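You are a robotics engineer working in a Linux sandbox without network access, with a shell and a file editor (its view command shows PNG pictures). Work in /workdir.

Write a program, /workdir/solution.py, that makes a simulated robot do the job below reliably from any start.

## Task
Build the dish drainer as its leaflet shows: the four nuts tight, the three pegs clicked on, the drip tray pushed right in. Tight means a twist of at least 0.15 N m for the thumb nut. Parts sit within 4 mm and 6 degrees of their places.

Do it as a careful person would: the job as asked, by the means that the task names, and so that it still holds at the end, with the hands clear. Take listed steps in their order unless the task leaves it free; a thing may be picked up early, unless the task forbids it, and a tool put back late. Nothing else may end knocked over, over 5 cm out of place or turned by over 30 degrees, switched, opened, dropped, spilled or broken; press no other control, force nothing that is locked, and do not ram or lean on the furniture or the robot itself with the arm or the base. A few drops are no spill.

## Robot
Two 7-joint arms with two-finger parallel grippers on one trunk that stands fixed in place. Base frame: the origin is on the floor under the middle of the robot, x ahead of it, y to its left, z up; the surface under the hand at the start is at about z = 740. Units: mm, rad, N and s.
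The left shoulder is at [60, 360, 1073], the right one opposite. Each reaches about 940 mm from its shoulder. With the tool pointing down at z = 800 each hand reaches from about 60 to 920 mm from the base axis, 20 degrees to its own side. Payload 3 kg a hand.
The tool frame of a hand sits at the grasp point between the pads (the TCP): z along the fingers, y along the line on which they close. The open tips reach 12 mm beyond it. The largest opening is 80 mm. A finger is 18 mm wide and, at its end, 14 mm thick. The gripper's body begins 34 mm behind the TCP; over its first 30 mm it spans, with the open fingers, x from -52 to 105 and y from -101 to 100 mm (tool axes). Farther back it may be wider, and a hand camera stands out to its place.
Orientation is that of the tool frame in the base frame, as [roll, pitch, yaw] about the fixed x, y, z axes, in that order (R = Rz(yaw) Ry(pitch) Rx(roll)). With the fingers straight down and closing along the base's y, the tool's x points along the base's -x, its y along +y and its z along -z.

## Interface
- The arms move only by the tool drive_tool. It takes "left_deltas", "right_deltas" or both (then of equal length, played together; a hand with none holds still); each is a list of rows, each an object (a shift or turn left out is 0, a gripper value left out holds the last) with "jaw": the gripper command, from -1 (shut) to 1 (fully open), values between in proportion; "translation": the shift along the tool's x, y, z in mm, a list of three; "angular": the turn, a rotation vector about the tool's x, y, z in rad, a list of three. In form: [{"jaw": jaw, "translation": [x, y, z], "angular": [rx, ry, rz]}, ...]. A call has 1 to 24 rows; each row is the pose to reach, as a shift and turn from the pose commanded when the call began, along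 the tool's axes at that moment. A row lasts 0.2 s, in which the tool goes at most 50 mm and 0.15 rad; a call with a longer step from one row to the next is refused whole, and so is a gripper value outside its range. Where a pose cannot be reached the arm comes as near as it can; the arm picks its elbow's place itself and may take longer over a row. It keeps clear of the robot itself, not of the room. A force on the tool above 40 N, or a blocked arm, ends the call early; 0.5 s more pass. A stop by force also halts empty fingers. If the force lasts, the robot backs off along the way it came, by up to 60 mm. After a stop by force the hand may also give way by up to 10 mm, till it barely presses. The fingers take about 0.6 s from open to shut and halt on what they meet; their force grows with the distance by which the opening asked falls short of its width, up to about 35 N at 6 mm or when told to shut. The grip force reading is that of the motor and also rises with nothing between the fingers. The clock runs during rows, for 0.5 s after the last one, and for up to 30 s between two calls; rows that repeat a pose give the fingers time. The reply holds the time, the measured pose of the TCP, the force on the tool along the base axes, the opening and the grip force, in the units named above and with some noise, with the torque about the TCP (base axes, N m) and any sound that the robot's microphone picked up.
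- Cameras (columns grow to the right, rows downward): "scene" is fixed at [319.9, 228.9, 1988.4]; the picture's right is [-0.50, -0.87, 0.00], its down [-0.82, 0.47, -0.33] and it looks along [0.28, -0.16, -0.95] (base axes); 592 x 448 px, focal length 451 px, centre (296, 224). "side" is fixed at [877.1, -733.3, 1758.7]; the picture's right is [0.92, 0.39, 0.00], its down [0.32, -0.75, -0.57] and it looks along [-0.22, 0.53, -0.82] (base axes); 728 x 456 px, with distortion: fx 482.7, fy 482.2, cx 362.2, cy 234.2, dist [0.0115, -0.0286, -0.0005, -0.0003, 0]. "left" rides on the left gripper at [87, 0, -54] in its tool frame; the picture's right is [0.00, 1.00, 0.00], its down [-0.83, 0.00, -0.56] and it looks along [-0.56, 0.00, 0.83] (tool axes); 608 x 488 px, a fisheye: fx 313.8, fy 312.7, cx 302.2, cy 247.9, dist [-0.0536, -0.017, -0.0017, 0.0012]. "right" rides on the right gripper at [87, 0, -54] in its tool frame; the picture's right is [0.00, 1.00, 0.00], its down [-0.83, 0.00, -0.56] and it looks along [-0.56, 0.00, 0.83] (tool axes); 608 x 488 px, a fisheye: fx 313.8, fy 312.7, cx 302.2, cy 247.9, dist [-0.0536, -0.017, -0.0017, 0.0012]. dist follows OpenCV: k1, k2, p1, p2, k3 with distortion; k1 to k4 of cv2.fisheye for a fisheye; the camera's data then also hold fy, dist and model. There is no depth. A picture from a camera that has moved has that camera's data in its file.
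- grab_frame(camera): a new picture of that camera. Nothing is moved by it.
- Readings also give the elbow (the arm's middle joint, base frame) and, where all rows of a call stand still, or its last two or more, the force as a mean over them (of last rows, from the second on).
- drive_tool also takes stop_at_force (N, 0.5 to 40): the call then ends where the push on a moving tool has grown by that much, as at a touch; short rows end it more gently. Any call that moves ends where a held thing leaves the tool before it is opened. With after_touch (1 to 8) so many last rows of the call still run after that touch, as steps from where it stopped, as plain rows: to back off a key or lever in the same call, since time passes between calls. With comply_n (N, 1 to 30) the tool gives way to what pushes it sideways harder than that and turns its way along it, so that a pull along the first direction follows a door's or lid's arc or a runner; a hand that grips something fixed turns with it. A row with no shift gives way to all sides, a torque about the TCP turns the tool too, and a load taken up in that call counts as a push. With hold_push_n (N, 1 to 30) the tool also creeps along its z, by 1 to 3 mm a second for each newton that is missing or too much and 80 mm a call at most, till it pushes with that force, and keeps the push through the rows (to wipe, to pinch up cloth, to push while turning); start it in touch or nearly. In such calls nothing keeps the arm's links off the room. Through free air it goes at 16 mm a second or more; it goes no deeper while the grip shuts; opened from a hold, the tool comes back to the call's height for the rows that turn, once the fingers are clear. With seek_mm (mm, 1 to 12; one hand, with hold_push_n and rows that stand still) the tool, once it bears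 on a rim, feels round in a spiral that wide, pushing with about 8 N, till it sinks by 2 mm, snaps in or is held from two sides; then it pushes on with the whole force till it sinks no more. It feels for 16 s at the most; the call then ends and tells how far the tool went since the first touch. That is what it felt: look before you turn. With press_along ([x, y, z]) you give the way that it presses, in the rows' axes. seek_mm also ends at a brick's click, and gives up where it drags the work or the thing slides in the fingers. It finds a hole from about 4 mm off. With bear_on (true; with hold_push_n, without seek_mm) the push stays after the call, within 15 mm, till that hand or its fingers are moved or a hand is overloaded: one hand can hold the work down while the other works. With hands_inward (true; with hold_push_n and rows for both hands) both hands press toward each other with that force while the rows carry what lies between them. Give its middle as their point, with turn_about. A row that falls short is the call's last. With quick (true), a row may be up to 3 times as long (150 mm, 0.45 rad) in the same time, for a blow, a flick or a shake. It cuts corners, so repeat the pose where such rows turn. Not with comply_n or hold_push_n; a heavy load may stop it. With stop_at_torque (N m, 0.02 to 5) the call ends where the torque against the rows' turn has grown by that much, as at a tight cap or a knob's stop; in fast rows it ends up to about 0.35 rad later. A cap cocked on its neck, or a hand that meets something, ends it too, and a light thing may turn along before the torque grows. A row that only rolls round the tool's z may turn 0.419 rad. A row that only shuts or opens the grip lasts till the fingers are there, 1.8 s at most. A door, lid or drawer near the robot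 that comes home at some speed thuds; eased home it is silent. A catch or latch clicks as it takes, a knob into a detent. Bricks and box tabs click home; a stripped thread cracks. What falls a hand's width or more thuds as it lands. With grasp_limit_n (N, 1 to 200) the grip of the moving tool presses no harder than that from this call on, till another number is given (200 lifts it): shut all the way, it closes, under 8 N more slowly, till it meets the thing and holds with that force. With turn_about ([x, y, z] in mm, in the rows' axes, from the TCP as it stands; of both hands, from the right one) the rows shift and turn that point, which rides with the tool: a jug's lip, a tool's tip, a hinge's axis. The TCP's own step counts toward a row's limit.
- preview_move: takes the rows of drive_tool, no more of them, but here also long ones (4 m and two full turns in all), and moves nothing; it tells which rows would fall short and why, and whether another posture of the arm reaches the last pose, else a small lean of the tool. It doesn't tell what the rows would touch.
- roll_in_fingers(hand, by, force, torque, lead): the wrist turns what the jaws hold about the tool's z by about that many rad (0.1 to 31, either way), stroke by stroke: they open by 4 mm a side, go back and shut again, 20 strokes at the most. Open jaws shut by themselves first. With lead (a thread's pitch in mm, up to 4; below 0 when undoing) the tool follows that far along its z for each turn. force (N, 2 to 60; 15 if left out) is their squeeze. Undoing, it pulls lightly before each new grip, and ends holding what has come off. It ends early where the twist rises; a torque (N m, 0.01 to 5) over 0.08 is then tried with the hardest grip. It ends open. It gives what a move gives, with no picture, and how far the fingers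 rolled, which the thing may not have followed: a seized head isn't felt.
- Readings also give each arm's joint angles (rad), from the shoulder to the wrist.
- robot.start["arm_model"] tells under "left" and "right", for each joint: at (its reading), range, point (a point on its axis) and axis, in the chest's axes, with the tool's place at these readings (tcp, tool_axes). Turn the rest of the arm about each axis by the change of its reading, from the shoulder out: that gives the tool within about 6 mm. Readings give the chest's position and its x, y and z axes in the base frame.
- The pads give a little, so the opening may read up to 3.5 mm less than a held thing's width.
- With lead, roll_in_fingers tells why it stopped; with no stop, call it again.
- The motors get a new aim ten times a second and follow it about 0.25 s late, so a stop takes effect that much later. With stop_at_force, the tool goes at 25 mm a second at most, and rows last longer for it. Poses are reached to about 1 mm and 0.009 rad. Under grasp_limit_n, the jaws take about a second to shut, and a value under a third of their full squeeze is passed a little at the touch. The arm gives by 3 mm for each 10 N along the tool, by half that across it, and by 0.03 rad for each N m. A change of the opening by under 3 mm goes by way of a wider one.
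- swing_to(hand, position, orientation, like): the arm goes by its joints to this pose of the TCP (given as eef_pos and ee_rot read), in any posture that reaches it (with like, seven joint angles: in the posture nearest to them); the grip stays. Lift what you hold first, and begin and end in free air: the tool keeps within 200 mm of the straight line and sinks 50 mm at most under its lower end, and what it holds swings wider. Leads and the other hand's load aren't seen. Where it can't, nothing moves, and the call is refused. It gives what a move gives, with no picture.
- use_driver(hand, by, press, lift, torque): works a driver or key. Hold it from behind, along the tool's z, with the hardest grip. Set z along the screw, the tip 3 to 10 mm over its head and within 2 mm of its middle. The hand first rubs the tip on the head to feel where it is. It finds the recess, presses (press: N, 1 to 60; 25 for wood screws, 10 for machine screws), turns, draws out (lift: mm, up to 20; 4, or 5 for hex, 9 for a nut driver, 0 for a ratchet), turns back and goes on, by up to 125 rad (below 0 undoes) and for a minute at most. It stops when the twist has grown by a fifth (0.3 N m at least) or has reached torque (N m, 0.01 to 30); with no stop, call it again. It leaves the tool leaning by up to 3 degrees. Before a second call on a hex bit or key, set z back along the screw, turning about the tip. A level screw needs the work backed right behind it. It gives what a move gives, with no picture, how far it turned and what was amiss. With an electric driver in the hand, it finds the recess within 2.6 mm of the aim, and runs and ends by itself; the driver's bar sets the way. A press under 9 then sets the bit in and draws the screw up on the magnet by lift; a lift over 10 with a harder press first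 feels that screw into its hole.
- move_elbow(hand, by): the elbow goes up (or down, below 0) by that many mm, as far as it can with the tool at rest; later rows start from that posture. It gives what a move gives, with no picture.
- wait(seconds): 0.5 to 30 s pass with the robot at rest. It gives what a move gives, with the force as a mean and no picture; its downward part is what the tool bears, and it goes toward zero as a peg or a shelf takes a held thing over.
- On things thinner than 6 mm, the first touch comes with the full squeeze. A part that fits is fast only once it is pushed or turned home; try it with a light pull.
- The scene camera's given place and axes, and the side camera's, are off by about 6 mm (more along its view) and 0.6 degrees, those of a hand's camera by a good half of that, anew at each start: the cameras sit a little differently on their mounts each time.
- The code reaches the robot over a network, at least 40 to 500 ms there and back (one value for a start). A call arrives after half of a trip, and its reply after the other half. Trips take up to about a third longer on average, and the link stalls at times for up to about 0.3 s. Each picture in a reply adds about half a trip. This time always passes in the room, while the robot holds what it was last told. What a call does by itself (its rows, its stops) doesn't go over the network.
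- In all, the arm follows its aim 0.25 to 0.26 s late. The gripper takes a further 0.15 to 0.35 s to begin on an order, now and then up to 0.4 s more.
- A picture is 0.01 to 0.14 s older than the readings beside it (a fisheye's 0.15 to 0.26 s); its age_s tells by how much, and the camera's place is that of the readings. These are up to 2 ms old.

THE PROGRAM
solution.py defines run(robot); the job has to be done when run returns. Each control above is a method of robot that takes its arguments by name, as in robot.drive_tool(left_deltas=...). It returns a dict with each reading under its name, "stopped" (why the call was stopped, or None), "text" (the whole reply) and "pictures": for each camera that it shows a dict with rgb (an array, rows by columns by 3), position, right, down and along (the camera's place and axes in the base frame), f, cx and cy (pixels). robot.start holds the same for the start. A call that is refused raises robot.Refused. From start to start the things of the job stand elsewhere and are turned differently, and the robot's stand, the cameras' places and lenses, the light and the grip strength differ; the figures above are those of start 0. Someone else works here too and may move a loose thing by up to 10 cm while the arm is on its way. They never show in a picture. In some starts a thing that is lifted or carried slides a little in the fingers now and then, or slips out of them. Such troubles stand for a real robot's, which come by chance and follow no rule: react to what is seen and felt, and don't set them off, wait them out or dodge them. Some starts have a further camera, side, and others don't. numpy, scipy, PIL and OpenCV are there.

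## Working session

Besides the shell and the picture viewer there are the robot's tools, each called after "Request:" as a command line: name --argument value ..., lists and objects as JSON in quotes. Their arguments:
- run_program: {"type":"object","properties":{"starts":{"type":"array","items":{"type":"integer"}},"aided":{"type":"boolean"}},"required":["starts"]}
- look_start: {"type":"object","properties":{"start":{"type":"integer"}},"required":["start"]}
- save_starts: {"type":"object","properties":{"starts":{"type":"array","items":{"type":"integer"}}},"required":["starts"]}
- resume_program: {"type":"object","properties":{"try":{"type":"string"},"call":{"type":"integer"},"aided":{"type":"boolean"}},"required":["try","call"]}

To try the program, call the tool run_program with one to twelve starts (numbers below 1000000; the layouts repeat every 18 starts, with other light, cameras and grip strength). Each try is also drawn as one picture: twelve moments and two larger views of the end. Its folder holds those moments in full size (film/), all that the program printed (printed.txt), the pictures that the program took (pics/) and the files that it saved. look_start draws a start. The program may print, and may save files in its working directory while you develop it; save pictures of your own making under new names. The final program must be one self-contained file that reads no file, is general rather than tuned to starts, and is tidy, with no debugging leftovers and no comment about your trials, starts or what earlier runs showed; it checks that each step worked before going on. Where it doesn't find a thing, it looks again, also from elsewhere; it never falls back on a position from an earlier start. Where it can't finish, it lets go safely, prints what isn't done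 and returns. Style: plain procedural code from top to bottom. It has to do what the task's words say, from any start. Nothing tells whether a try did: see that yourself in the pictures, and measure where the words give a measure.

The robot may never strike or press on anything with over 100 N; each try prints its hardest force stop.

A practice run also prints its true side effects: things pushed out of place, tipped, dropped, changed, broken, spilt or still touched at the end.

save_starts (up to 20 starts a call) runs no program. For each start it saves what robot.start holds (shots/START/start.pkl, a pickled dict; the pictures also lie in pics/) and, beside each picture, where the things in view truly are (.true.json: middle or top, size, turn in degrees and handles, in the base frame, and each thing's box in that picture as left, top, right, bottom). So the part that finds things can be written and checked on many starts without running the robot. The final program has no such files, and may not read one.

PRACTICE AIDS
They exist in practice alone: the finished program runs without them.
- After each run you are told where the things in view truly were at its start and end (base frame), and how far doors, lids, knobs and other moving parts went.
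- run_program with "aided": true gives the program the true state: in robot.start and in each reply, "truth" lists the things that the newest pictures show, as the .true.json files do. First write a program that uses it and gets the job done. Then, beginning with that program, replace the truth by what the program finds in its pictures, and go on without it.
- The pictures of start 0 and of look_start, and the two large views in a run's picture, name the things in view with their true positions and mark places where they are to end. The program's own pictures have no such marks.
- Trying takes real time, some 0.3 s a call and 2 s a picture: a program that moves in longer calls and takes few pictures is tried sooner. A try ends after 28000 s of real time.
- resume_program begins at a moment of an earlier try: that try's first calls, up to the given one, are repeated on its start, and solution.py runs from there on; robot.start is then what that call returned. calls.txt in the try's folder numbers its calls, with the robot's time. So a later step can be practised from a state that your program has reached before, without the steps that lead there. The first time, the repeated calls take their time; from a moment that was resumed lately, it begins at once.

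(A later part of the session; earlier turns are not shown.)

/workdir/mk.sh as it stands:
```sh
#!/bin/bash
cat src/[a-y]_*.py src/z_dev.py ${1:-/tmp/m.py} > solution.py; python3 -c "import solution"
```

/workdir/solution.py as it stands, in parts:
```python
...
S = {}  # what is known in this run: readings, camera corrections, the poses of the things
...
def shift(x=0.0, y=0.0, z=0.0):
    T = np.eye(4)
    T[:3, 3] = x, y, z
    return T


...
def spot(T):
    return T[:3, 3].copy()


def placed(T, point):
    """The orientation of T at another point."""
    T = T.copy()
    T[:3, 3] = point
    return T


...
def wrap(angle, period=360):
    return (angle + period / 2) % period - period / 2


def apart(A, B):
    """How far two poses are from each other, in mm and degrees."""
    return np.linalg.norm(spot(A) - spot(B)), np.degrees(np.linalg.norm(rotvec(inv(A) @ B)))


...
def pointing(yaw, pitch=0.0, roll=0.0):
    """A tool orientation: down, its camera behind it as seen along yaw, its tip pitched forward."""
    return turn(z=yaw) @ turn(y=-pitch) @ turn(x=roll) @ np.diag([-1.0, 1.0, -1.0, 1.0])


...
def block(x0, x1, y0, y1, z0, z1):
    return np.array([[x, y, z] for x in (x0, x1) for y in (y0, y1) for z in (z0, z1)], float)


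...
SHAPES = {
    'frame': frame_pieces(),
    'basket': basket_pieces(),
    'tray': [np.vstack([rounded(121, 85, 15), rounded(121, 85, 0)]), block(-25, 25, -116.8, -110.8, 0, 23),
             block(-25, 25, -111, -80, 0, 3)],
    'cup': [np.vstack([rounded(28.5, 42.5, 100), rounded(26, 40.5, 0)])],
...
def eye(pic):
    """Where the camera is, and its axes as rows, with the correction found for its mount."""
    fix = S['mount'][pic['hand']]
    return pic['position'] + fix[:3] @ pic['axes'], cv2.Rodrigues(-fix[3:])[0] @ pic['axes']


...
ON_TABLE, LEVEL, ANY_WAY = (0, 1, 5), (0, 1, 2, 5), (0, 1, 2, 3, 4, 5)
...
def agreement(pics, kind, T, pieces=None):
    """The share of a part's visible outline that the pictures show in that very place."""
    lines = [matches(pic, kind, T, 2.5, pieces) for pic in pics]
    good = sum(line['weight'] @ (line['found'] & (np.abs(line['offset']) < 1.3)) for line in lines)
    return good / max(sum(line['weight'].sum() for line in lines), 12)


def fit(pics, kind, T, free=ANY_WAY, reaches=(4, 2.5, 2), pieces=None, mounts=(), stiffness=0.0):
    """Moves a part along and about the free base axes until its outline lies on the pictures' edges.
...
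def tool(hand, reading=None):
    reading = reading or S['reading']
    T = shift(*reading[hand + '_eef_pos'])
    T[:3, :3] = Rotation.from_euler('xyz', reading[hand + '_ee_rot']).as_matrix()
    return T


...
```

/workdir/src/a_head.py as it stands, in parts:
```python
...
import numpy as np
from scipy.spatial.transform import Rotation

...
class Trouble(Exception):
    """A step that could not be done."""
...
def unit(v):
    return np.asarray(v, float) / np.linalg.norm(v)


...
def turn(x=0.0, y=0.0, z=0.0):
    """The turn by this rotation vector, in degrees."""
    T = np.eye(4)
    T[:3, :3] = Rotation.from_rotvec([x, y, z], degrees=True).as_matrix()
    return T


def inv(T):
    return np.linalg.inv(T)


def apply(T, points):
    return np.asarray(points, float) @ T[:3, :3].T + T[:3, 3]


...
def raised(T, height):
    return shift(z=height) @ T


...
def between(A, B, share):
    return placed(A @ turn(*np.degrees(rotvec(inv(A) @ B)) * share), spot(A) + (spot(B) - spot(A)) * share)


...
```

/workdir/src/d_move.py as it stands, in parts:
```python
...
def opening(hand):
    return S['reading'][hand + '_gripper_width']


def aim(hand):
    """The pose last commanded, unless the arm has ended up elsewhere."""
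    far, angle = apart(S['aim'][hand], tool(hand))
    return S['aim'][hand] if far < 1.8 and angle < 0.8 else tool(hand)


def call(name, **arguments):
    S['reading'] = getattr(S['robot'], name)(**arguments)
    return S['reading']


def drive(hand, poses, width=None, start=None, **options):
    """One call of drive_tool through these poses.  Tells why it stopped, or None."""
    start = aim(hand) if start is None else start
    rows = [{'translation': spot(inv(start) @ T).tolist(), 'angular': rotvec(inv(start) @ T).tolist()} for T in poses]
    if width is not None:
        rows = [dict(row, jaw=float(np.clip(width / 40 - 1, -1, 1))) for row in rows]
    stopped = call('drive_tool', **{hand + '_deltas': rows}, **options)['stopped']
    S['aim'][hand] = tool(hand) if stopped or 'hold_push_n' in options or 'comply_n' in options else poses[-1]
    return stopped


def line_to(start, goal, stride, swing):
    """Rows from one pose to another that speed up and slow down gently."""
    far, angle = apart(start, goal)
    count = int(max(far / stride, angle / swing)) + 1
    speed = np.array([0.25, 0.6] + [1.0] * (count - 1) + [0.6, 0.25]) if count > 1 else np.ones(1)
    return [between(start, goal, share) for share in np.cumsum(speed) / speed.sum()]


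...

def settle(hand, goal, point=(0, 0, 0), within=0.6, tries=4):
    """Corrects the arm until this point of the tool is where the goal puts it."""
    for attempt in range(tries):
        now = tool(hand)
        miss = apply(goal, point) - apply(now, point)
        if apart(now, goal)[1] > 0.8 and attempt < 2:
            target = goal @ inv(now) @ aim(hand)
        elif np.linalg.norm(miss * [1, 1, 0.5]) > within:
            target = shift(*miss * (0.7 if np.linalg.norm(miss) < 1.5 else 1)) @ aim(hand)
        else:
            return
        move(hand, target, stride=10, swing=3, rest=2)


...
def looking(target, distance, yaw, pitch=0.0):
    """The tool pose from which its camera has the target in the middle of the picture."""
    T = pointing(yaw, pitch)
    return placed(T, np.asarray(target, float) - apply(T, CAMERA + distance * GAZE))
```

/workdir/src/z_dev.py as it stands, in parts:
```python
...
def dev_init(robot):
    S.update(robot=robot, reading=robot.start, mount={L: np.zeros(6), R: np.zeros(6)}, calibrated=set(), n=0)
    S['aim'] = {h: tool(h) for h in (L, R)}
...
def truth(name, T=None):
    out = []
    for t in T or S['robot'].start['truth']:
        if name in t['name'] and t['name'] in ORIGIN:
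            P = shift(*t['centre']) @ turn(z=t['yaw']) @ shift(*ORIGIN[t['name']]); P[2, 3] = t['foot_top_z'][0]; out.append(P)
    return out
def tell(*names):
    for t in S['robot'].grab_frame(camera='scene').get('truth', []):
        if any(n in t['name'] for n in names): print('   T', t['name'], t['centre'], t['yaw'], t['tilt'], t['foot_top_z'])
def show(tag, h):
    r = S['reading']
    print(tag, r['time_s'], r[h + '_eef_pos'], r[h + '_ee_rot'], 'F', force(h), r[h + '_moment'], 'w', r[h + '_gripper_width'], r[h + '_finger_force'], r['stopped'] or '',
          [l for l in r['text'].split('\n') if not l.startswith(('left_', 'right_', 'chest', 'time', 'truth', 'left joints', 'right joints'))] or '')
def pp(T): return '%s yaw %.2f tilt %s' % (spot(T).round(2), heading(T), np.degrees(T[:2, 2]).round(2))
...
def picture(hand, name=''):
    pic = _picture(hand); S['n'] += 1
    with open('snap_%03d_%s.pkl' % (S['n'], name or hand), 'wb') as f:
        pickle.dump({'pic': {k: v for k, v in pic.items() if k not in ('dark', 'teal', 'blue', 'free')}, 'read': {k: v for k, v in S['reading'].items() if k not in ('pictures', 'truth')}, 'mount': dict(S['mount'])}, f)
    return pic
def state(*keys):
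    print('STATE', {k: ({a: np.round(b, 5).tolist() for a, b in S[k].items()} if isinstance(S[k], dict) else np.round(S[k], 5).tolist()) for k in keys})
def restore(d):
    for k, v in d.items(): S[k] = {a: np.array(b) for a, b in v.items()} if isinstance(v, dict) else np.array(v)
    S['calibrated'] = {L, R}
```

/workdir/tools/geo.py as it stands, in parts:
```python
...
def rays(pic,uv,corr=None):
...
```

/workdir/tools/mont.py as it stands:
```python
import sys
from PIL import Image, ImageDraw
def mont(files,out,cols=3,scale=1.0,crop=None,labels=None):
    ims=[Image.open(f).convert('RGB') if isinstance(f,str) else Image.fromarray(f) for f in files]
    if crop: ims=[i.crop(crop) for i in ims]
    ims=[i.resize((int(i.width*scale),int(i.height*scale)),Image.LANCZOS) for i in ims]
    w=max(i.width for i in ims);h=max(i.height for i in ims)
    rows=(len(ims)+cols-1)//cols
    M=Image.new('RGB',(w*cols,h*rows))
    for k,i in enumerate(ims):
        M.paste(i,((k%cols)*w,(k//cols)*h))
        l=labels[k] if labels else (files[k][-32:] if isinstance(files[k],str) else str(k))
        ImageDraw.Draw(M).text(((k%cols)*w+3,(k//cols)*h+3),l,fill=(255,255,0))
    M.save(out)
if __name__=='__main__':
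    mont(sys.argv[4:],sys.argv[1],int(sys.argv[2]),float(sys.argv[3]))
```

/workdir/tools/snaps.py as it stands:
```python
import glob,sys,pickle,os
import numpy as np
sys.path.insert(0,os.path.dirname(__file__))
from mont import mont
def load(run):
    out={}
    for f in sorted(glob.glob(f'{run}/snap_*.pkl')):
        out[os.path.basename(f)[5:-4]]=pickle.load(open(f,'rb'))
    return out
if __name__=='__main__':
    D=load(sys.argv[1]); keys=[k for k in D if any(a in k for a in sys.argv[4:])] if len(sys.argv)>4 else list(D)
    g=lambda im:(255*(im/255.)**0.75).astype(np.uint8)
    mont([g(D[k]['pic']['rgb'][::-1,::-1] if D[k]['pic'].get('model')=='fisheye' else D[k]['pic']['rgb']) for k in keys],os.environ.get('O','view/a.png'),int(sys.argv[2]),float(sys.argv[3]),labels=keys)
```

View /workdir/runs/010_start12/film.png

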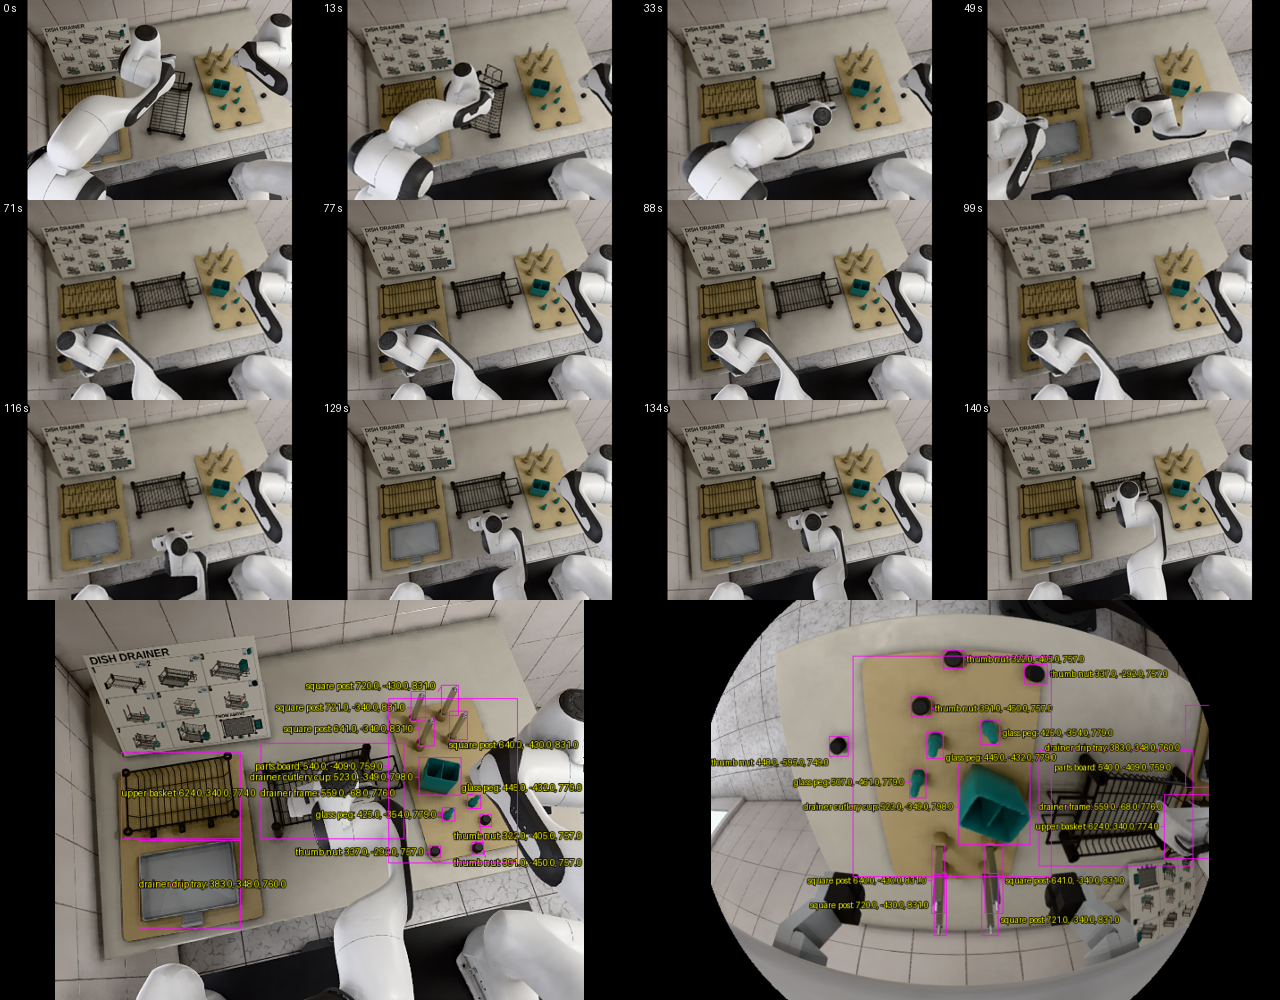

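```bash
cd /workdir && git init -q 2>/dev/null; cat > src/c_arm.py <<'E'

# ---------------------------------------------------------------- what an arm can reach and what it would touch

def forward(hand, q):
    """The tool poses for these rows of joint angles, with a point and the axis of each joint."""
    arm, start = S['robot'].start['arm_model'][hand], S['robot'].start
    T = shift(*start['chest position'])
    T[:3, :3] = np.transpose(start['chest axes'])
    T = np.tile(T, (len(q), 1, 1))
    points, axes = [], []
    for k, (point, axis) in enumerate(zip(np.array(arm['point']), np.array(arm['axis']))):
        points.append(T[:, :3, :3] @ point + T[:, :3, 3])
        axes.append(T[:, :3, :3] @ axis)
        step = np.tile(np.eye(4), (len(q), 1, 1))
        step[:, :3, :3] = Rotation.from_rotvec(np.outer(q[:, k] - arm['at'][k], axis)).as_matrix()
        step[:, :3, 3] = point - step[:, :3, :3] @ point
        T = T @ step
    tip = shift(*arm['tcp'])
    tip[:3, :3] = np.transpose(arm['tool_axes'])
    return T @ tip, np.stack(points, 1), np.stack(axes, 1)


def postures(hand, goals):
    """The joint angles, elbow up, for these tool poses, and how far each is from a limit or a dead point (rad)."""
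    goals = np.asarray(goals)
    arm = S['robot'].start['arm_model'][hand]
    low, high = np.transpose(arm['range'])
    q = np.tile([0, 0.2, 0, 2.0, 0, 1.0, 0], (len(goals), 1))
    for step in range(22):
        T, points, axes = forward(hand, q)
        error = np.hstack([(goals[:, :3, 3] - T[:, :3, 3]) / 300,
                           Rotation.from_matrix(goals[:, :3, :3] @ T[:, :3, :3].transpose(0, 2, 1)).as_rotvec()])
        if step == 0:
            out = goals[:, :3, 3] - points[:, 0]
            q[:, 0] = np.arctan2(out[:, 1], out[:, 0]) * axes[:, 0, 2]
            q[:, 6] = (error[:, 5] - q[:, 0] * axes[:, 0, 2]) * axes[:, 6, 2]
            continue
        J = np.concatenate([np.cross(axes, T[:, None, :3, 3] - points) / 300, axes], 2)
        J[:, 2] = 0
        change = (J @ np.linalg.solve(J.transpose(0, 2, 1) @ J + 0.002 * np.eye(6), error[..., None]))[..., 0]
        q += change / np.maximum(1, np.abs(change).max(1, keepdims=True) / 0.35)
    q[:, 6] = wrap(q[:, 6] - (low[6] + high[6]) / 2, 2 * np.pi) + (low[6] + high[6]) / 2
    low[3], low[5] = STRETCHED_ELBOW, 0.1
    ease = np.minimum(q - low, high - q).min(1) - 30 * np.linalg.norm(error, axis=1)
    return q, ease


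STRETCHED_ELBOW = 0.65
E
cat > /tmp/t.py <<'E'
import sys,pickle,types,time
sys.path.insert(0,'/workdir'); sys.path.insert(0,'/workdir/tools')
from solution import *
from snaps import load
S['robot']=types.SimpleNamespace(start=pickle.load(open('shots/12/start.pkl','rb')))
for run in ('runs/008_start12','runs/010_start12'):
  for k,d in load(run).items():
    h=d['pic']['hand']; q=np.array([d['read'][h+'_joint angles']]); T=tool(h,d['read'])
    Tf=forward(h,q)[0][0]; qq,e=postures(h,[T])
    print(k,spot(T),np.array(apart(T,Tf)),q[0],qq[0],e)
t=time.time(); goals=[placed(pointing(0),[60+r,360,764]) for r in range(200,860,20)]
q,e=postures('left',goals); print(time.time()-t)
for g,a,b in zip(goals,q,e): print(g[0,3]-60,a,round(b,2))
t=time.time(); postures('left',goals*20); print(time.time()-t)
E
./mk.sh; python3 /tmp/t.py
```

```text
001_left [559.6  10.3 958.6] [0.87 0.13] [ 0.29  0.33  0.34  1.96 -0.14  0.88 -0.87] [ 0.61  0.31  0.    1.96 -0.    0.88 -0.96] [0.78]
002_left [437.8 -60.  902.2] [0.97 0.18] [ 0.91  0.24 -0.06  2.29 -0.81  0.44  1.57] [ 0.85  0.24  0.    2.29 -0.84  0.45  1.58] [0.35]
003_left [558.3 -65.7 972.3] [0.48 0.09] [0.54 0.39 0.11 1.84 0.39 0.85 1.61] [0.64 0.39 0.   1.84 0.45 0.87 1.58] [0.5]
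004_right [522.1   2.8 959. ] [0.6  0.06] [ 0.1   0.3   0.59  2.04 -0.21  0.86  1.86] [0.67 0.25 0.   2.05 0.   0.84 1.71] [0.36]
005_right [439.7 -60.2 900.3] [1.1  0.09] [ 0.12  0.07  0.5   2.56 -1.09  0.32  1.62] [ 0.62  0.06  0.    2.57 -1.04  0.29  1.59] [0.19]
006_right [559.6 -66.3 971.4] [0.59 0.11] [-0.02  0.4   0.7   1.88 -0.56  1.24 -0.64] [ 0.61  0.31  0.    1.9  -0.31  1.16 -0.8 ] [1.06]
007_tray [412.6 347.6 928.7] [0.54 0.1 ] [ 0.27 -0.1  -0.24  2.55 -0.01  1.13  0.04] [ 0.03 -0.1   0.    2.55  0.01  1.13  0.02] [0.49]
001_pre [302.8 351.8 913.3] [0.43 0.15] [-0.94 -1.72  1.38  3.03  1.34  1.75 -2.28] [ 0.05 -0.71  0.    3.16 -0.05  0.74 -1.36] [-0.12]
002_held [306.  351.3 876.4] [0.65 0.17] [-0.93 -1.72  1.55  3.03  1.51  1.74 -2.29] [ 0.04 -0.51  0.    3.16 -0.05  0.54 -1.38] [-0.13]
003_low [301.1 318.2 872.4] [0.27 0.2 ] [-0.8  -1.72  1.57  3.03  1.52  1.75 -2.17] [ 0.18 -0.49  0.    3.16 -0.04  0.54 -1.27] [-0.12]
004_after [301.8 316.9 951.3] [0.66 0.09] [-0.78 -1.48  1.14  2.99  1.07  1.58 -2.12] [ 0.19 -0.82  0.    3.09 -0.02  0.94 -1.27] [-0.05]
005_behind [331.7 -39.3 756.5] [0.47 0.13] [-0.77 -1.18  2.1   2.34  1.55  0.59  0.18] [ 0.92  0.49  0.    2.36 -1.3   0.29  2.18] [-0.11]
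006_end [479.8 -38.7 880.6] [0.51 0.13] [-1.11 -1.07  1.81  2.11  1.22  0.96  0.06] [ 0.77  0.33  0.    2.2  -0.25  0.49  0.98] [0.39]
0.056998252868652344
200.0 [ 0.    0.23  0.    3.23  0.   -0.32  0.  ] -0.42
220.0 [ 0.    0.22  0.    3.18  0.   -0.26  0.  ] -0.36
240.0 [ 0.    0.22  0.    3.13  0.   -0.2  -0.  ] -0.3
260.0 [ 0.    0.22  0.    3.08  0.   -0.16 -0.  ] -0.26
280.0 [ 0.    0.23  0.    3.02  0.   -0.11 -0.  ] -0.21
300.0 [ 0.    0.24  0.    2.97  0.   -0.07 -0.  ] -0.17
320.0 [ 0.    0.26  0.    2.91  0.   -0.03 -0.  ] -0.13
340.0 [ 0.    0.28  0.    2.85 -0.    0.01  0.  ] -0.09
360.0 [ 0.    0.3   0.    2.8  -0.    0.05  0.  ] -0.05
380.0 [ 0.    0.32  0.    2.74 -0.    0.08  0.  ] -0.02
400.0 [ 0.    0.35  0.    2.68 -0.    0.12  0.  ] 0.02
420.0 [ 0.    0.37  0.    2.62 -0.    0.15  0.  ] 0.05
440.0 [ 0.    0.4   0.    2.55 -0.    0.19  0.  ] 0.09
460.0 [ 0.    0.43  0.    2.49 -0.    0.23  0.  ] 0.13
480.0 [0.   0.46 0.   2.42 0.   0.26 0.  ] 0.16
500.0 [0.   0.49 0.   2.36 0.   0.3  0.  ] 0.2
520.0 [0.   0.52 0.   2.29 0.   0.33 0.  ] 0.23
540.0 [ 0.    0.55  0.    2.22  0.    0.37 -0.  ] 0.27
560.0 [ 0.    0.59  0.    2.15  0.    0.41 -0.  ] 0.31
580.0 [ 0.    0.62  0.    2.07  0.    0.45 -0.  ] 0.35
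600.0 [ 0.    0.66  0.    1.99  0.    0.49 -0.  ] 0.39
620.0 [ 0.    0.7   0.    1.91  0.    0.53 -0.  ] 0.43
640.0 [ 0.    0.75  0.    1.82  0.    0.57 -0.  ] 0.47
660.0 [ 0.    0.79  0.    1.73  0.    0.62 -0.  ] 0.52
680.0 [ 0.    0.84  0.    1.64  0.    0.66 -0.  ] 0.56
700.0 [ 0.    0.89  0.    1.53  0.    0.71 -0.  ] 0.61
720.0 [ 0.    0.95  0.    1.42  0.    0.77 -0.  ] 0.67
740.0 [ 0.    1.02  0.    1.29  0.    0.83 -0.  ] 0.64
760.0 [ 0.    1.1   0.    1.14  0.    0.91 -0.  ] 0.49
780.0 [ 0.    1.2   0.    0.94  0.    1.   -0.  ] 0.29
800.0 [ 0.    1.44  0.    0.49  0.    1.2  -0.  ] -0.16
820.0 [ 0.    1.52  0.    0.36  0.    1.26 -0.  ] -2.57
840.0 [ 0.    1.52  0.    0.34  0.    1.26 -0.  ] -4.37
0.3440227508544922
```

```bash
cd /workdir && python3 - <<'E'
import sys; sys.path.insert(0,'tools')
from mont import mont
import glob
f=[f'shots/{s}/pics/000_side.png' for s in range(18) if glob.glob(f'shots/{s}/pics/000_side.png')]
print(f)
mont(f[:9],'view/a.png',3,0.7)
mont([f'shots/{s}/pics/000_scene.png' for s in (1,3,5,7,9,10,12,13,14,15,16,17)],'view/b.png',4,0.68)
E
```

```text
['shots/0/pics/000_side.png', 'shots/1/pics/000_side.png', 'shots/2/pics/000_side.png', 'shots/3/pics/000_side.png', 'shots/4/pics/000_side.png', 'shots/5/pics/000_side.png', 'shots/6/pics/000_side.png', 'shots/7/pics/000_side.png', 'shots/8/pics/000_side.png', 'shots/9/pics/000_side.png', 'shots/10/pics/000_side.png', 'shots/11/pics/000_side.png', 'shots/12/pics/000_side.png', 'shots/13/pics/000_side.png', 'shots/14/pics/000_side.png', 'shots/15/pics/000_side.png', 'shots/16/pics/000_side.png', 'shots/17/pics/000_side.png']
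```

View /workdir/view/a.png

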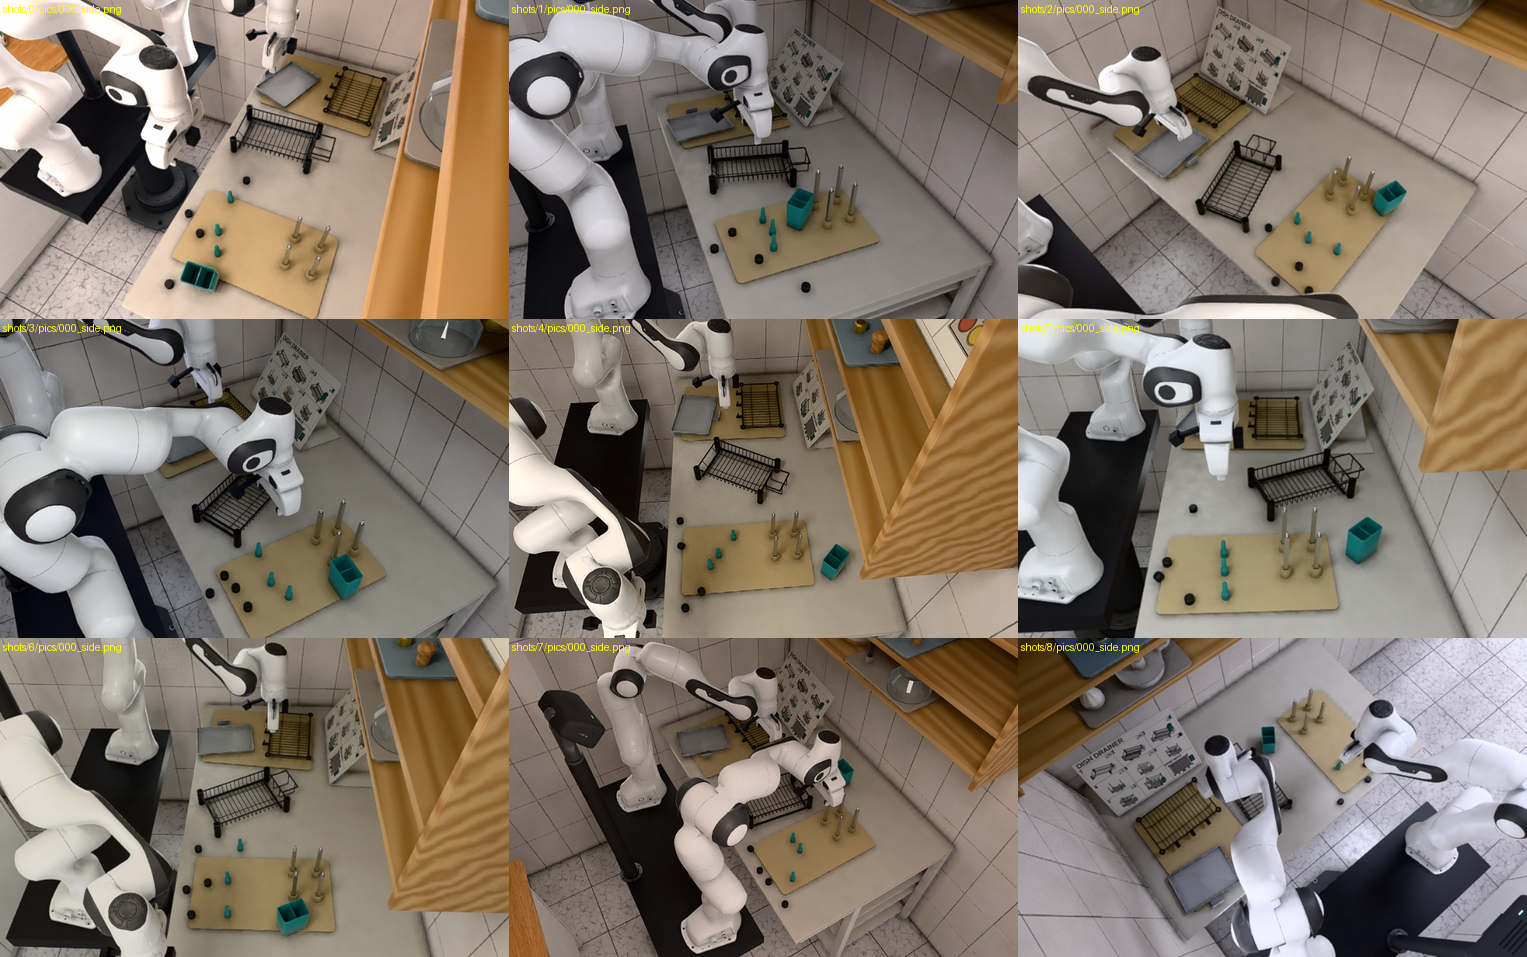

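View /workdir/view/b.png

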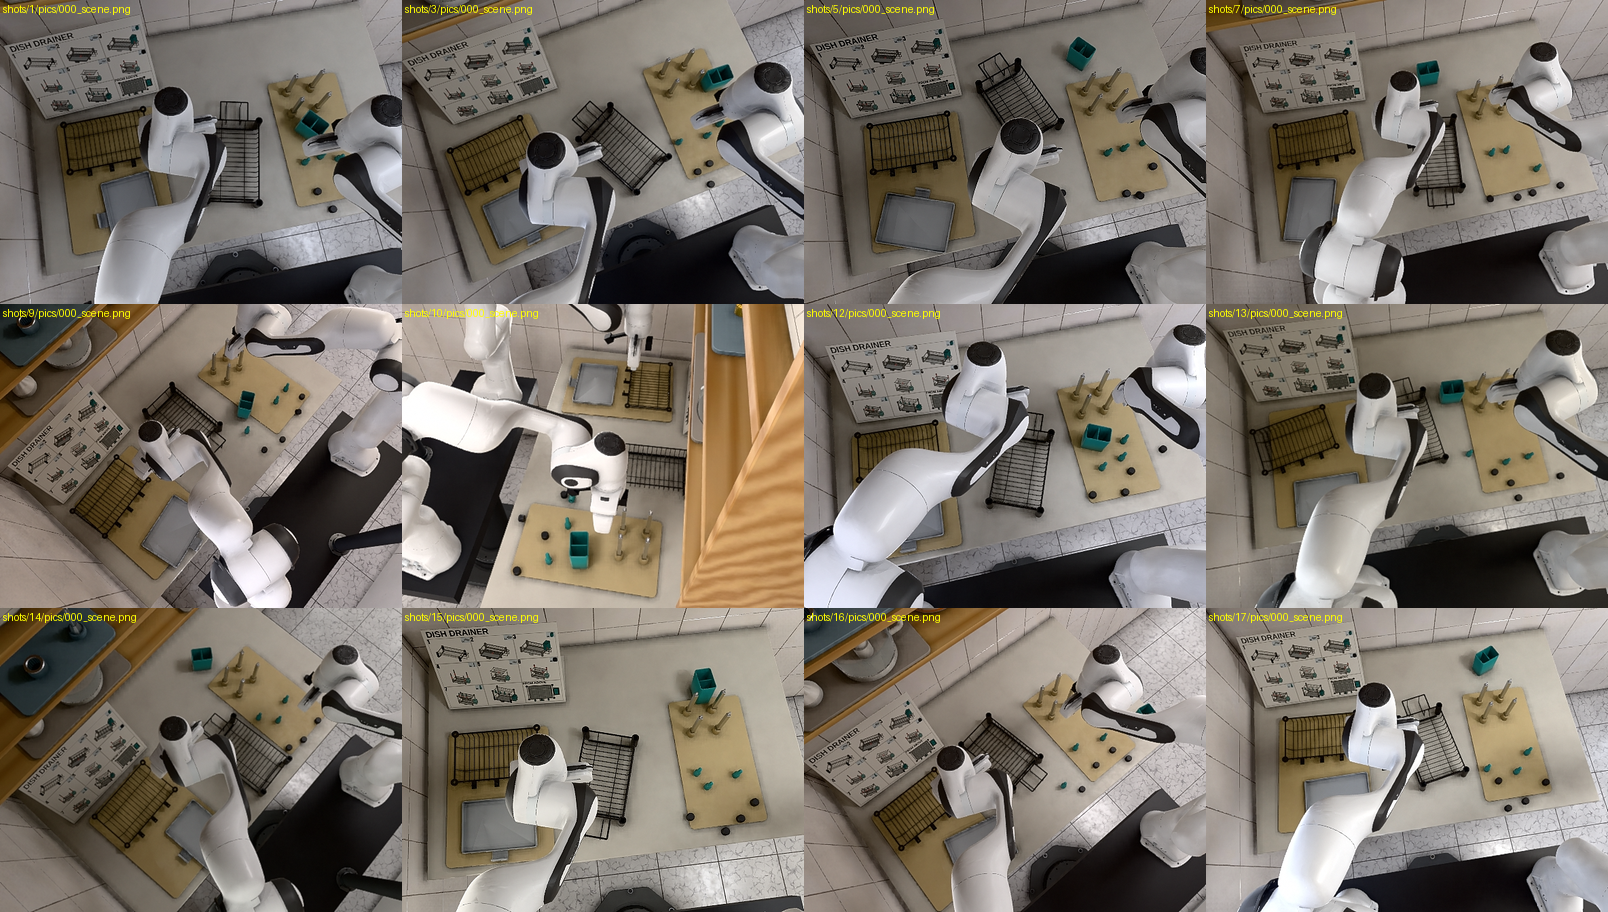

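```bash
cd /workdir && cat > /tmp/t.py <<'E'
import sys,pickle,numpy as np
sys.path.insert(0,'tools')
from geo import *
LAY=pickle.load(open('tools/layouts.pkl','rb'))
def off(s):
    P=np.array([t['centre'] for t in LAY[s] if t['name']=='square post']); return P.mean(0)*[1,1,0]
for s in range(18): print(s,off(s))
def tri(obs):
    A=np.zeros((3,3));b=np.zeros(3)
    for s,cam_,uv in obs:
        p=pickle.load(open(f'shots/{s}/start.pkl','rb'))['pictures'][cam_]
        c,d=rays(p,np.array(uv,float)); c=c-off(s); M=np.eye(3)-np.outer(d,d); A+=M;b+=M@c
    return np.linalg.solve(A,b)
print('cupboard corner rel posts',tri([(4,'side',(508,370)),(5,'side',(577,217)),(6,'side',(560,386)),(7,'side',((968-509)/.7,(820-638)/.7))]))
print('table far right',tri([(1,'side',((990-509)/.7,257/.7)),(2,'side',((1478-1018)/.7,180/.7)),(3,'side',(495/.7,(582-319)/.7)),(7,'side',((952-509)/.7,(849-638)/.7))]))
print('leaflet top right',tri([(1,'side',((845-509)/.7,66/.7)),(2,'side',((1291-1018)/.7,48/.7)),(3,'side',(340/.7,(377-319)/.7)),(7,'side',((835-509)/.7,(698-638)/.7))]))
print('leaflet bottom right',tri([(1,'side',((808-509)/.7,125/.7)),(2,'side',((1266-1018)/.7,112/.7)),(3,'side',(300/.7,(447-319)/.7)),(7,'side',((808-509)/.7,(751-638)/.7))]))
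print('leaflet top left',tri([(2,'side',((1218-1018)/.7,6/.7)),(3,'side',(281/.7,(336-319)/.7)),(7,'side',((791-509)/.7,(652-638)/.7))]))
E
python3 /tmp/t.py
```

```text
0 [ 879. -340.    0.]
1 [ 729. -290.    0.]
2 [ 879. -340.    0.]
3 [ 729. -340.    0.]
4 [ 729. -340.    0.]
5 [ 666. -355.    0.]
6 [ 729. -290.    0.]
7 [ 679. -240.    0.]
8 [ 779. -340.    0.]
9 [ 684.5  -303.25    0.  ]
10 [ 679. -240.    0.]
11 [ 729. -390.    0.]
12 [ 680.5 -385.     0. ]
13 [ 679. -240.    0.]
14 [ 679. -340.    0.]
15 [ 779. -290.    0.]
16 [ 729. -390.    0.]
17 [ 729. -290.    0.]
cupboard corner rel posts [  56.59875412 -401.6937228  1364.4389914 ]
table far right [ 363.51463331 -318.02865844  734.19573585]
leaflet top right [290.2903215  489.76660621 986.05777416]
leaflet bottom right [136.55617402 470.19491797 744.50620704]
leaflet top left [ 391.03930549 1029.82038501  884.02880992]
```

```bash
cd /workdir
python3 - <<'E'
import re
s=open('/workdir/src/c_arm.py').read()
s=s[:s.index('def postures')]+'''def postures(hand, goals):
    """The joint angles, elbow up, for these tool poses, and how much play (rad) the arm has left in each."""
    goals = np.asarray(goals)
    low, high = np.transpose(S['robot'].start['arm_model'][hand]['range'])
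    low[3] = STRETCHED_ELBOW
    q = np.tile([0, 0.2, 0, 2.0, 0, 1.0, 0], (len(goals), 1))
    for step in range(20):
        T, points, axes = forward(hand, q)
        error = np.hstack([(goals[:, :3, 3] - T[:, :3, 3]) / 300,
                           Rotation.from_matrix(goals[:, :3, :3] @ T[:, :3, :3].transpose(0, 2, 1)).as_rotvec()])
        if step == 0:
            out = goals[:, :3, 3] - points[:, 0]
            q[:, 0] = np.arctan2(out[:, 1], out[:, 0]) * axes[:, 0, 2]
            q[:, 6] = (error[:, 5] - q[:, 0] * axes[:, 0, 2]) * axes[:, 6, 2]
            continue
        J = np.concatenate([np.cross(axes, T[:, None, :3, 3] - points) / 300, axes], 2)
        change = (J @ np.linalg.solve(J.transpose(0, 2, 1) @ J + 0.001 * np.eye(6), error[..., None]))[..., 0]
        q += change / np.maximum(1, np.abs(change).max(1, keepdims=True) / 0.35)
    middle = (low[6] + high[6]) / 2
    q[:, 6] = middle + wrap(q[:, 6] - middle, 2 * np.pi)
    swivel = np.abs(np.sin(q[:, 1]) * np.sin(q[:, 2]))
    play = np.minimum(np.minimum(q - low, high - q).min(1), 0.55 - swivel)
    return q, play - 30 * np.linalg.norm(error, axis=1)


def shoulder(hand):
    return forward(hand, np.zeros((1, 7)))[1][0, 0]


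def cloud(kind):
    """Points all over a part, in its own axes."""
    if kind not in S['clouds']:
        points = []
        for piece in SHAPES[kind]:
            for a, b, _ in piece[ConvexHull(piece).simplices]:
                points.append(np.linspace(a, b, int(np.linalg.norm(b - a) / 4) + 2))
        points = np.vstack(points + SHAPES[kind])
        S['clouds'][kind] = points[np.unique(np.round(points / 4), axis=0, return_index=True)[1]]
    return S['clouds'][kind]


def hand_boxes(width):
    """The fingers (the first four) and the body of a hand as (x0, x1, y0, y1, z0, z1) in the tool's axes."""
    y = width / 2
    return np.array([(-9, 9, y, y + 15, -7, 12), (-9, 9, -y - 15, -y, -7, 12),
                     (-11, 11, y + 5, y + 25, -34, -7), (-11, 11, -y - 25, -y - 5, -34, -7),
                     (-21, 21, -102, 102, -50, -34), (-32, 32, -102, 102, -100, -50), (-52, -20, -25, 25, -76, -40),
                     (75, 110, -22, 22, -80, -44), (20, 100, -15, 15, -110, -65), (-50, 50, -50, 50, -265, -100)], float)


def gap_to_boxes(points, boxes):
    outside = np.maximum(np.maximum(boxes[:, None, ::2] - points, points - boxes[:, None, 1::2]), 0)
    return np.sqrt(np.einsum('bpk,bpk->bp', outside, outside).min(initial=1e6))


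def clearance(hand, poses, width, things, load=None):
    """For each tool pose, the least gap between these things or the table and the hand with its wrist,
    and with the load, which is a kind and the tool's pose in its axes."""
    points = np.vstack([np.zeros((0, 3))] + [apply(thing['pose'], cloud(thing['kind'])) for thing in things])
    boxes = hand_boxes(width)
    corners = np.vstack([block(*box) for box in boxes[4:]])
    home = shoulder(hand)
    gaps = []
    for T in poses:
        own = apply(inv(T), points)
        near = own[(np.abs(own - [20, 0, -120]) < [170, 170, 190]).all(1)]
        back = apply(inv(T), home * [1, 1, 0] + spot(T) * [0, 0, 1])
        wrist = np.append(88 * unit(back[:2]), -207)
        gap = min(gap_to_boxes(near, boxes), np.linalg.norm(own - wrist, axis=1).min(initial=1e3) - 70,
                  apply(T, corners)[:, 2].min() - S['table'] - BOARD,
                  np.linalg.norm((apply(T, corners) - home)[:, :2], axis=1).min() - ARM_FOOT)
        if load:
            kind, grip = load
            box = np.stack([cloud(kind).min(0), cloud(kind).max(0)], 1).reshape(1, 6)
            gap = min(gap, gap_to_boxes(apply(grip, own), box))
        gaps.append(gap)
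    return np.array(gaps)
'''
open('/workdir/src/c_arm.py','w').write(s)
s=open('/workdir/src/a_head.py').read()
s=s.replace("from scipy.spatial.transform","from scipy.spatial import ConvexHull\nfrom scipy.spatial.transform")
s=s.replace("S = {} ","STRETCHED_ELBOW = 0.7  # rad; with less bend the arm is at the end of its reach\nARM_FOOT = 110.0  # kept free round the axis of an arm's foot\nBOARD = 8.0  # the thickness of the boards on which the parts are laid out\nCEILING = 1075.0  # the tool stays below this, clear of anything over the table\n\nS = {} ")
open('/workdir/src/a_head.py','w').write(s)
s=open('/workdir/src/d_move.py').read()
s=s.replace('''def settle(''','''def route(hand, goal, things, load):
    """Tool poses that lead round by the joints to the goal, over everything in between."""
    start = aim(hand)
    q = np.array([S['reading'][hand + '_joint angles'], postures(hand, [goal])[0][0]])
    count = int(max(apart(start, goal)[0] / 25, np.abs(q[1] - q[0]).max() / 0.12)) + 4
    share = np.linspace(0, 1, count + 1)
    poses = forward(hand, q[0] + np.outer(share, q[1] - q[0]))[0]
    poses = [between(start @ inv(poses[0]) @ T, goal @ inv(poses[-1]) @ T, s) for T, s in zip(poses, share)]
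    home = shoulder(hand)[:2]
    radius = np.interp(share, [0, 1], [np.linalg.norm(spot(T)[:2] - home) for T in (start, goal)])
    width = max(opening(hand), 40)
    wanted = min(25, *clearance(hand, [start, goal], width, things, load)) - 2
    best = (-np.inf, None)
    for top in np.arange(min(start[2, 3], goal[2, 3]), CEILING + 1, 30):
        for draw_in in (0, 70):
            height = np.maximum(top, np.interp(share, [0, 1], [start[2, 3], goal[2, 3]]))
            reach = np.minimum(radius, max(radius.max() - draw_in, 420))
            path = [placed(T, [*home + r * unit(spot(T)[:2] - home), z]) for T, r, z in zip(poses, reach, height)]
            path = resampled([start] + path + [goal], 15, 8)
            score = min(clearance(hand, path, width, things, load).min() - wanted, 0)
            if score > best[0]:
                score += 300 * min(postures(hand, path)[1][2:-2].min(initial=1) - 0.03, 0)
            if score == 0:
                return path
            best = max(best, (score, path), key=lambda item: item[0])
    if best[0] < -max(wanted - 2, 5):
        raise Trouble('there is no free way for the %s hand' % hand)
    return best[1]


def resampled(path, stride, swing, gentle=False):
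    """A path as even steps of at most this shift and turn; if gentle, with shorter ones at its ends."""
    length = np.cumsum([0] + [max(np.divide(apart(a, b), (stride, swing))) + 1e-6 for a, b in zip(path, path[1:])])
    count = int(length[-1]) + 1
    speed = np.array([0.25, 0.6] + [1.0] * (count - 1) + [0.6, 0.25]) if gentle and count > 1 else np.ones(count)
    where = np.interp(np.cumsum(speed) / speed.sum() * length[-1], length, np.arange(len(path)))
    index = np.minimum(where.astype(int), len(path) - 2)
    return [between(path[k], path[k + 1], at - k) for k, at in zip(index, where)]


def travel(hand, goal, stride=45.0, swing=8.0, width=None):
    """Brings the hand, with what it holds, through free air to the goal."""
    held = S['held'].get(hand)
    things = [thing for thing in S['things'] if thing is not held]
    path = route(hand, goal, things, held and (held['kind'], held['grip']))
    stopped = follow(hand, resampled([aim(hand)] + path, stride, swing, True) + [goal], width)
    elbow = forward(hand, postures(hand, [tool(hand)])[0])[1][0, 3]
    print('   travel', hand, spot(goal), 'elbow', elbow, S['reading'][hand + '_elbow'], stopped or '')
    if elbow[2] - S['reading'][hand + '_elbow'][2] > 30:
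        call('move_elbow', hand=hand, by=float(elbow[2] - S['reading'][hand + '_elbow'][2]))
    if apart(tool(hand), goal)[0] > 8 or apart(tool(hand), goal)[1] > 4:
        raise Trouble('the %s hand did not get to its place (%s)' % (hand, stopped))


def settle(''')
a=s.index('def line_to'); b=s.index('def route')
s=s[:a]+'''def follow(hand, poses, width=None, **options):
    """Drives through any number of poses.  Tells why it stopped, or None."""
    for k in range(0, len(poses), 24):
        stopped = drive(hand, poses[k:k + 24], width, **options)
        if stopped:
            return stopped
    return None


def move(hand, *goals, stride=45.0, swing=8.0, width=None, rest=0, **options):
    """Goes in straight lines through the goals.  Tells why it stopped, or None."""
    poses = [T for a, b in zip((aim(hand),) + goals, goals) for T in resampled([a, b], stride, swing, True)]
    return follow(hand, poses + [goals[-1]] * rest, width, **options)


'''+s[b:]
s=s.replace("def drive(hand, poses, width=None, start=None, **options):","def drive(hand, poses, width=None, **options):").replace("    start = aim(hand) if start is None else start\n","    start = aim(hand)\n")
open('/workdir/src/d_move.py','w').write(s)
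s=open('/workdir/src/z_dev.py').read()
s=s.replace("calibrated=set(), n=0)","calibrated=set(), n=0, clouds={}, held={}, things=[], table=740.0)")
s+='''
KIND = {'drainer frame': 'frame', 'drainer drip tray': 'tray', 'upper basket': 'basket', 'drainer cutlery cup': 'cup', 'square post': 'post', 'thumb nut': 'nut', 'glass peg': 'peg'}
def true_things():
    T = S['robot'].grab_frame(camera='scene')['truth']
    S['things'] = [{'kind': KIND[n], 'pose': P} for n in KIND for P in truth(n, T)]
    print([t['kind'] for t in S['things']])
def of(kind): return [t for t in S['things'] if t['kind'] == kind]
def ortho(T):
    T = np.array(T); u, _, vt = np.linalg.svd(T[:3, :3]); T[:3, :3] = u @ vt; return T
'''
open('/workdir/src/z_dev.py','w').write(s)
E
cat > /tmp/m.py <<'E'
MOUNT={'mount': {'left': [0.25211, -0.91536, -5.90957, -0.00957, -0.0015, 0.00047], 'right': [1.2337, 0.58621, 2.77053, -0.00201, 0.00809, 0.00081]}}
def run(robot):
    dev_init(robot); restore(MOUNT); true_things()
    F=shift(559.36,-38.69,740)@turn(z=-90.03); T=shift(399.6,347.6,748)@turn(z=-91.93)
    tray=of('tray')[0]; tray['pose']=T; of('frame')[0]['pose']=F
    G=shift(-120,-10,16.5)@pointing(90)
    g=T@G; print(postures(L,[g,F@shift(0,-190,0)@G,F@shift(0,-130,0)@G]))
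    travel(L,raised(g,40),width=24); p=picture(L,'pre'); print('pre',pp(fit([p],'tray',T,ON_TABLE)),agreement([p],'tray',T))
    move(L,g,stride=8,rest=1,stop_at_force=10); settle(L,g); show('down',L)
    grip(L,0); show('shut',L)
    move(L,raised(g,40),stride=8,rest=3); show('lift',L); tell('tray')
    p=picture(L,'held'); H=fit([p],'tray',tool(L)@inv(G),ANY_WAY,(10,6,4,2,2)); print('held',pp(H),agreement([p],'tray',H))
    G2=inv(H)@tool(L); tray['grip']=G2; S['held'][L]=tray
    a=F@shift(0,-200,0)
    travel(L,raised(a,25)@G2,stride=25,swing=5); show('over',L)
    move(L,raised(a,3)@G2,stride=10,rest=2); settle(L,raised(a,3)@G2,inv(G2)[:3]@[0,85,0,1]); show('low',L); tell('tray')
    p=picture(L,'low'); H=fit([p],'tray',tool(L)@inv(G2),ANY_WAY,(4,2,2)); print('held',pp(H),agreement([p],'tray',H)); print('frame',pp(fit([p],'frame',F,ON_TABLE)))
    for y in (-180,-165,-150,-145):
        print(clearance(L,[F@shift(0,y,1.5)@G2],24,of('frame')))
        move(L,F@shift(0,y,1.5)@G2,stride=5,rest=1,stop_at_force=6); show('in %d'%y,L)
    tell('tray','frame')
    grip(L,24); show('open',L); move(L,raised(aim(L),50),stride=20); picture(L,'after'); tell('tray','frame')
    S['held'].clear(); tray['pose']=F@shift(0,-145,0)
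    P=shift(0,-116.8,16)@pointing(90,20)
    travel(L,F@shift(0,-145,40)@P,width=70); move(L,F@shift(0,-145,0)@P,stride=10,rest=1); show('behind',L); picture(L,'behind')
    grip(L,0); show('shut',L)
    for y in (-100,-60,-30,-15,-10,-6,-3,0,3,6):
        move(L,F@shift(0,y,0)@P,stride=5,rest=3,stop_at_force=15); show('push %d'%y,L)
        if y>-7: tell('tray','frame')
    grip(L,70); move(L,F@shift(0,-30,40)@P); tray['pose']=F; travel(L,looking(spot(F),250,0,10),width=80); p=picture(L,'end')
    F=fit([p],'frame',F,ON_TABLE,(8,5,3,2)); print('frame',pp(F)); T=fit([p],'tray',F,ON_TABLE,(8,5,3,2)); print('tray',pp(T),agreement([p],'tray',T))
    S['frame']=F; state('frame')
E
./mk.sh; python3 /dev/stdin <<'E'
import sys,pickle,types,time
sys.path.insert(0,'/workdir')
from solution import *
S.update(robot=types.SimpleNamespace(start=pickle.load(open('shots/12/start.pkl','rb'))),clouds={})
t=time.time()
for k in SHAPES: print(k,len(cloud(k)))
print(time.time()-t)
F=shift(559.36,-38.69,740)@turn(z=-90.03); T=shift(399.6,347.6,748)@turn(z=-91.93)
for G in (shift(-120,-10,16.5)@pointing(90),shift(120,-10,16.5)@pointing(90),shift(0,-116.8,16)@pointing(90,20),shift(0,-116.8,16)@pointing(-90,-20)):
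    print(postures(L,[T@G,F@shift(0,-190,0)@G,F@shift(0,-130,0)@G,F@G]))
E
```

```text
frame 5537
basket 3632
tray 878
cup 576
post 198
nut 164
peg 265
0.4387233257293701
(array([[-0.31,  0.29, -0.  ,  2.82, -0.  ,  0.03, -0.35],
       [ 0.75,  0.38,  0.  ,  2.64, -0.  ,  0.12,  0.75],
       [ 0.66,  0.44,  0.  ,  2.5 , -0.  ,  0.2 ,  0.66],
       [ 0.52,  0.61,  0.  ,  2.13, -0.  ,  0.4 ,  0.52]]), array([0.21, 0.39, 0.54, 0.55]))
(array([[ 0.39,  0.29, -0.  ,  2.82, -0.  ,  0.03,  0.35],
       [ 1.05,  0.68, -0.  ,  1.99,  0.  ,  0.47,  1.05],
       [ 0.97,  0.74, -0.  ,  1.86,  0.  ,  0.54,  0.96],
       [ 0.82,  0.95, -0.  ,  1.45,  0.  ,  0.74,  0.81]]), array([0.21, 0.55, 0.55, 0.55]))
(array([[ 0.03,  0.66,  0.01,  3.2 ,  0.01, -1.06, -0.  ],
       [ 1.57,  0.48, -0.47,  2.5 , -1.03,  0.13,  2.19],
       [ 1.49,  0.53, -0.5 ,  2.45, -0.91,  0.08,  1.98],
       [ 1.18,  0.63, -0.39,  2.26, -0.6 ,  0.08,  1.48]]), array([-0.49, -0.11,  0.1 ,  0.33]))
(array([[ 0.05,  0.66, -0.01,  3.2 , -0.  , -1.06, -3.13],
       [ 1.58,  0.48, -0.47,  2.5 , -1.03,  0.13, -0.96],
       [ 1.49,  0.53, -0.5 ,  2.45, -0.91,  0.07, -1.17],
       [ 1.18,  0.63, -0.39,  2.26, -0.59,  0.08, -1.67]]), array([-0.49,  0.34,  0.31,  0.33]))
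```

```bash
cd /workdir && python3 - <<'E'
s=open('/workdir/src/c_arm.py').read()
s=s.replace("""            for a, b, _ in piece[ConvexHull(piece).simplices]:
                points.append(np.linspace(a, b, int(np.linalg.norm(b - a) / 4) + 2))
        points = np.vstack(points + SHAPES[kind])
""","""            faces = piece[ConvexHull(piece).simplices]
            steps = np.linspace(0, 1, int(np.linalg.norm(np.ptp(piece, axis=0)) / 4) + 2)[:, None, None, None]
            points.append((faces + steps * (np.roll(faces, 1, axis=1) - faces)).reshape(-1, 3))
        points = np.vstack(points)
""")
open('/workdir/src/c_arm.py','w').write(s)
E
./mk.sh
```

```text
(no output)
```

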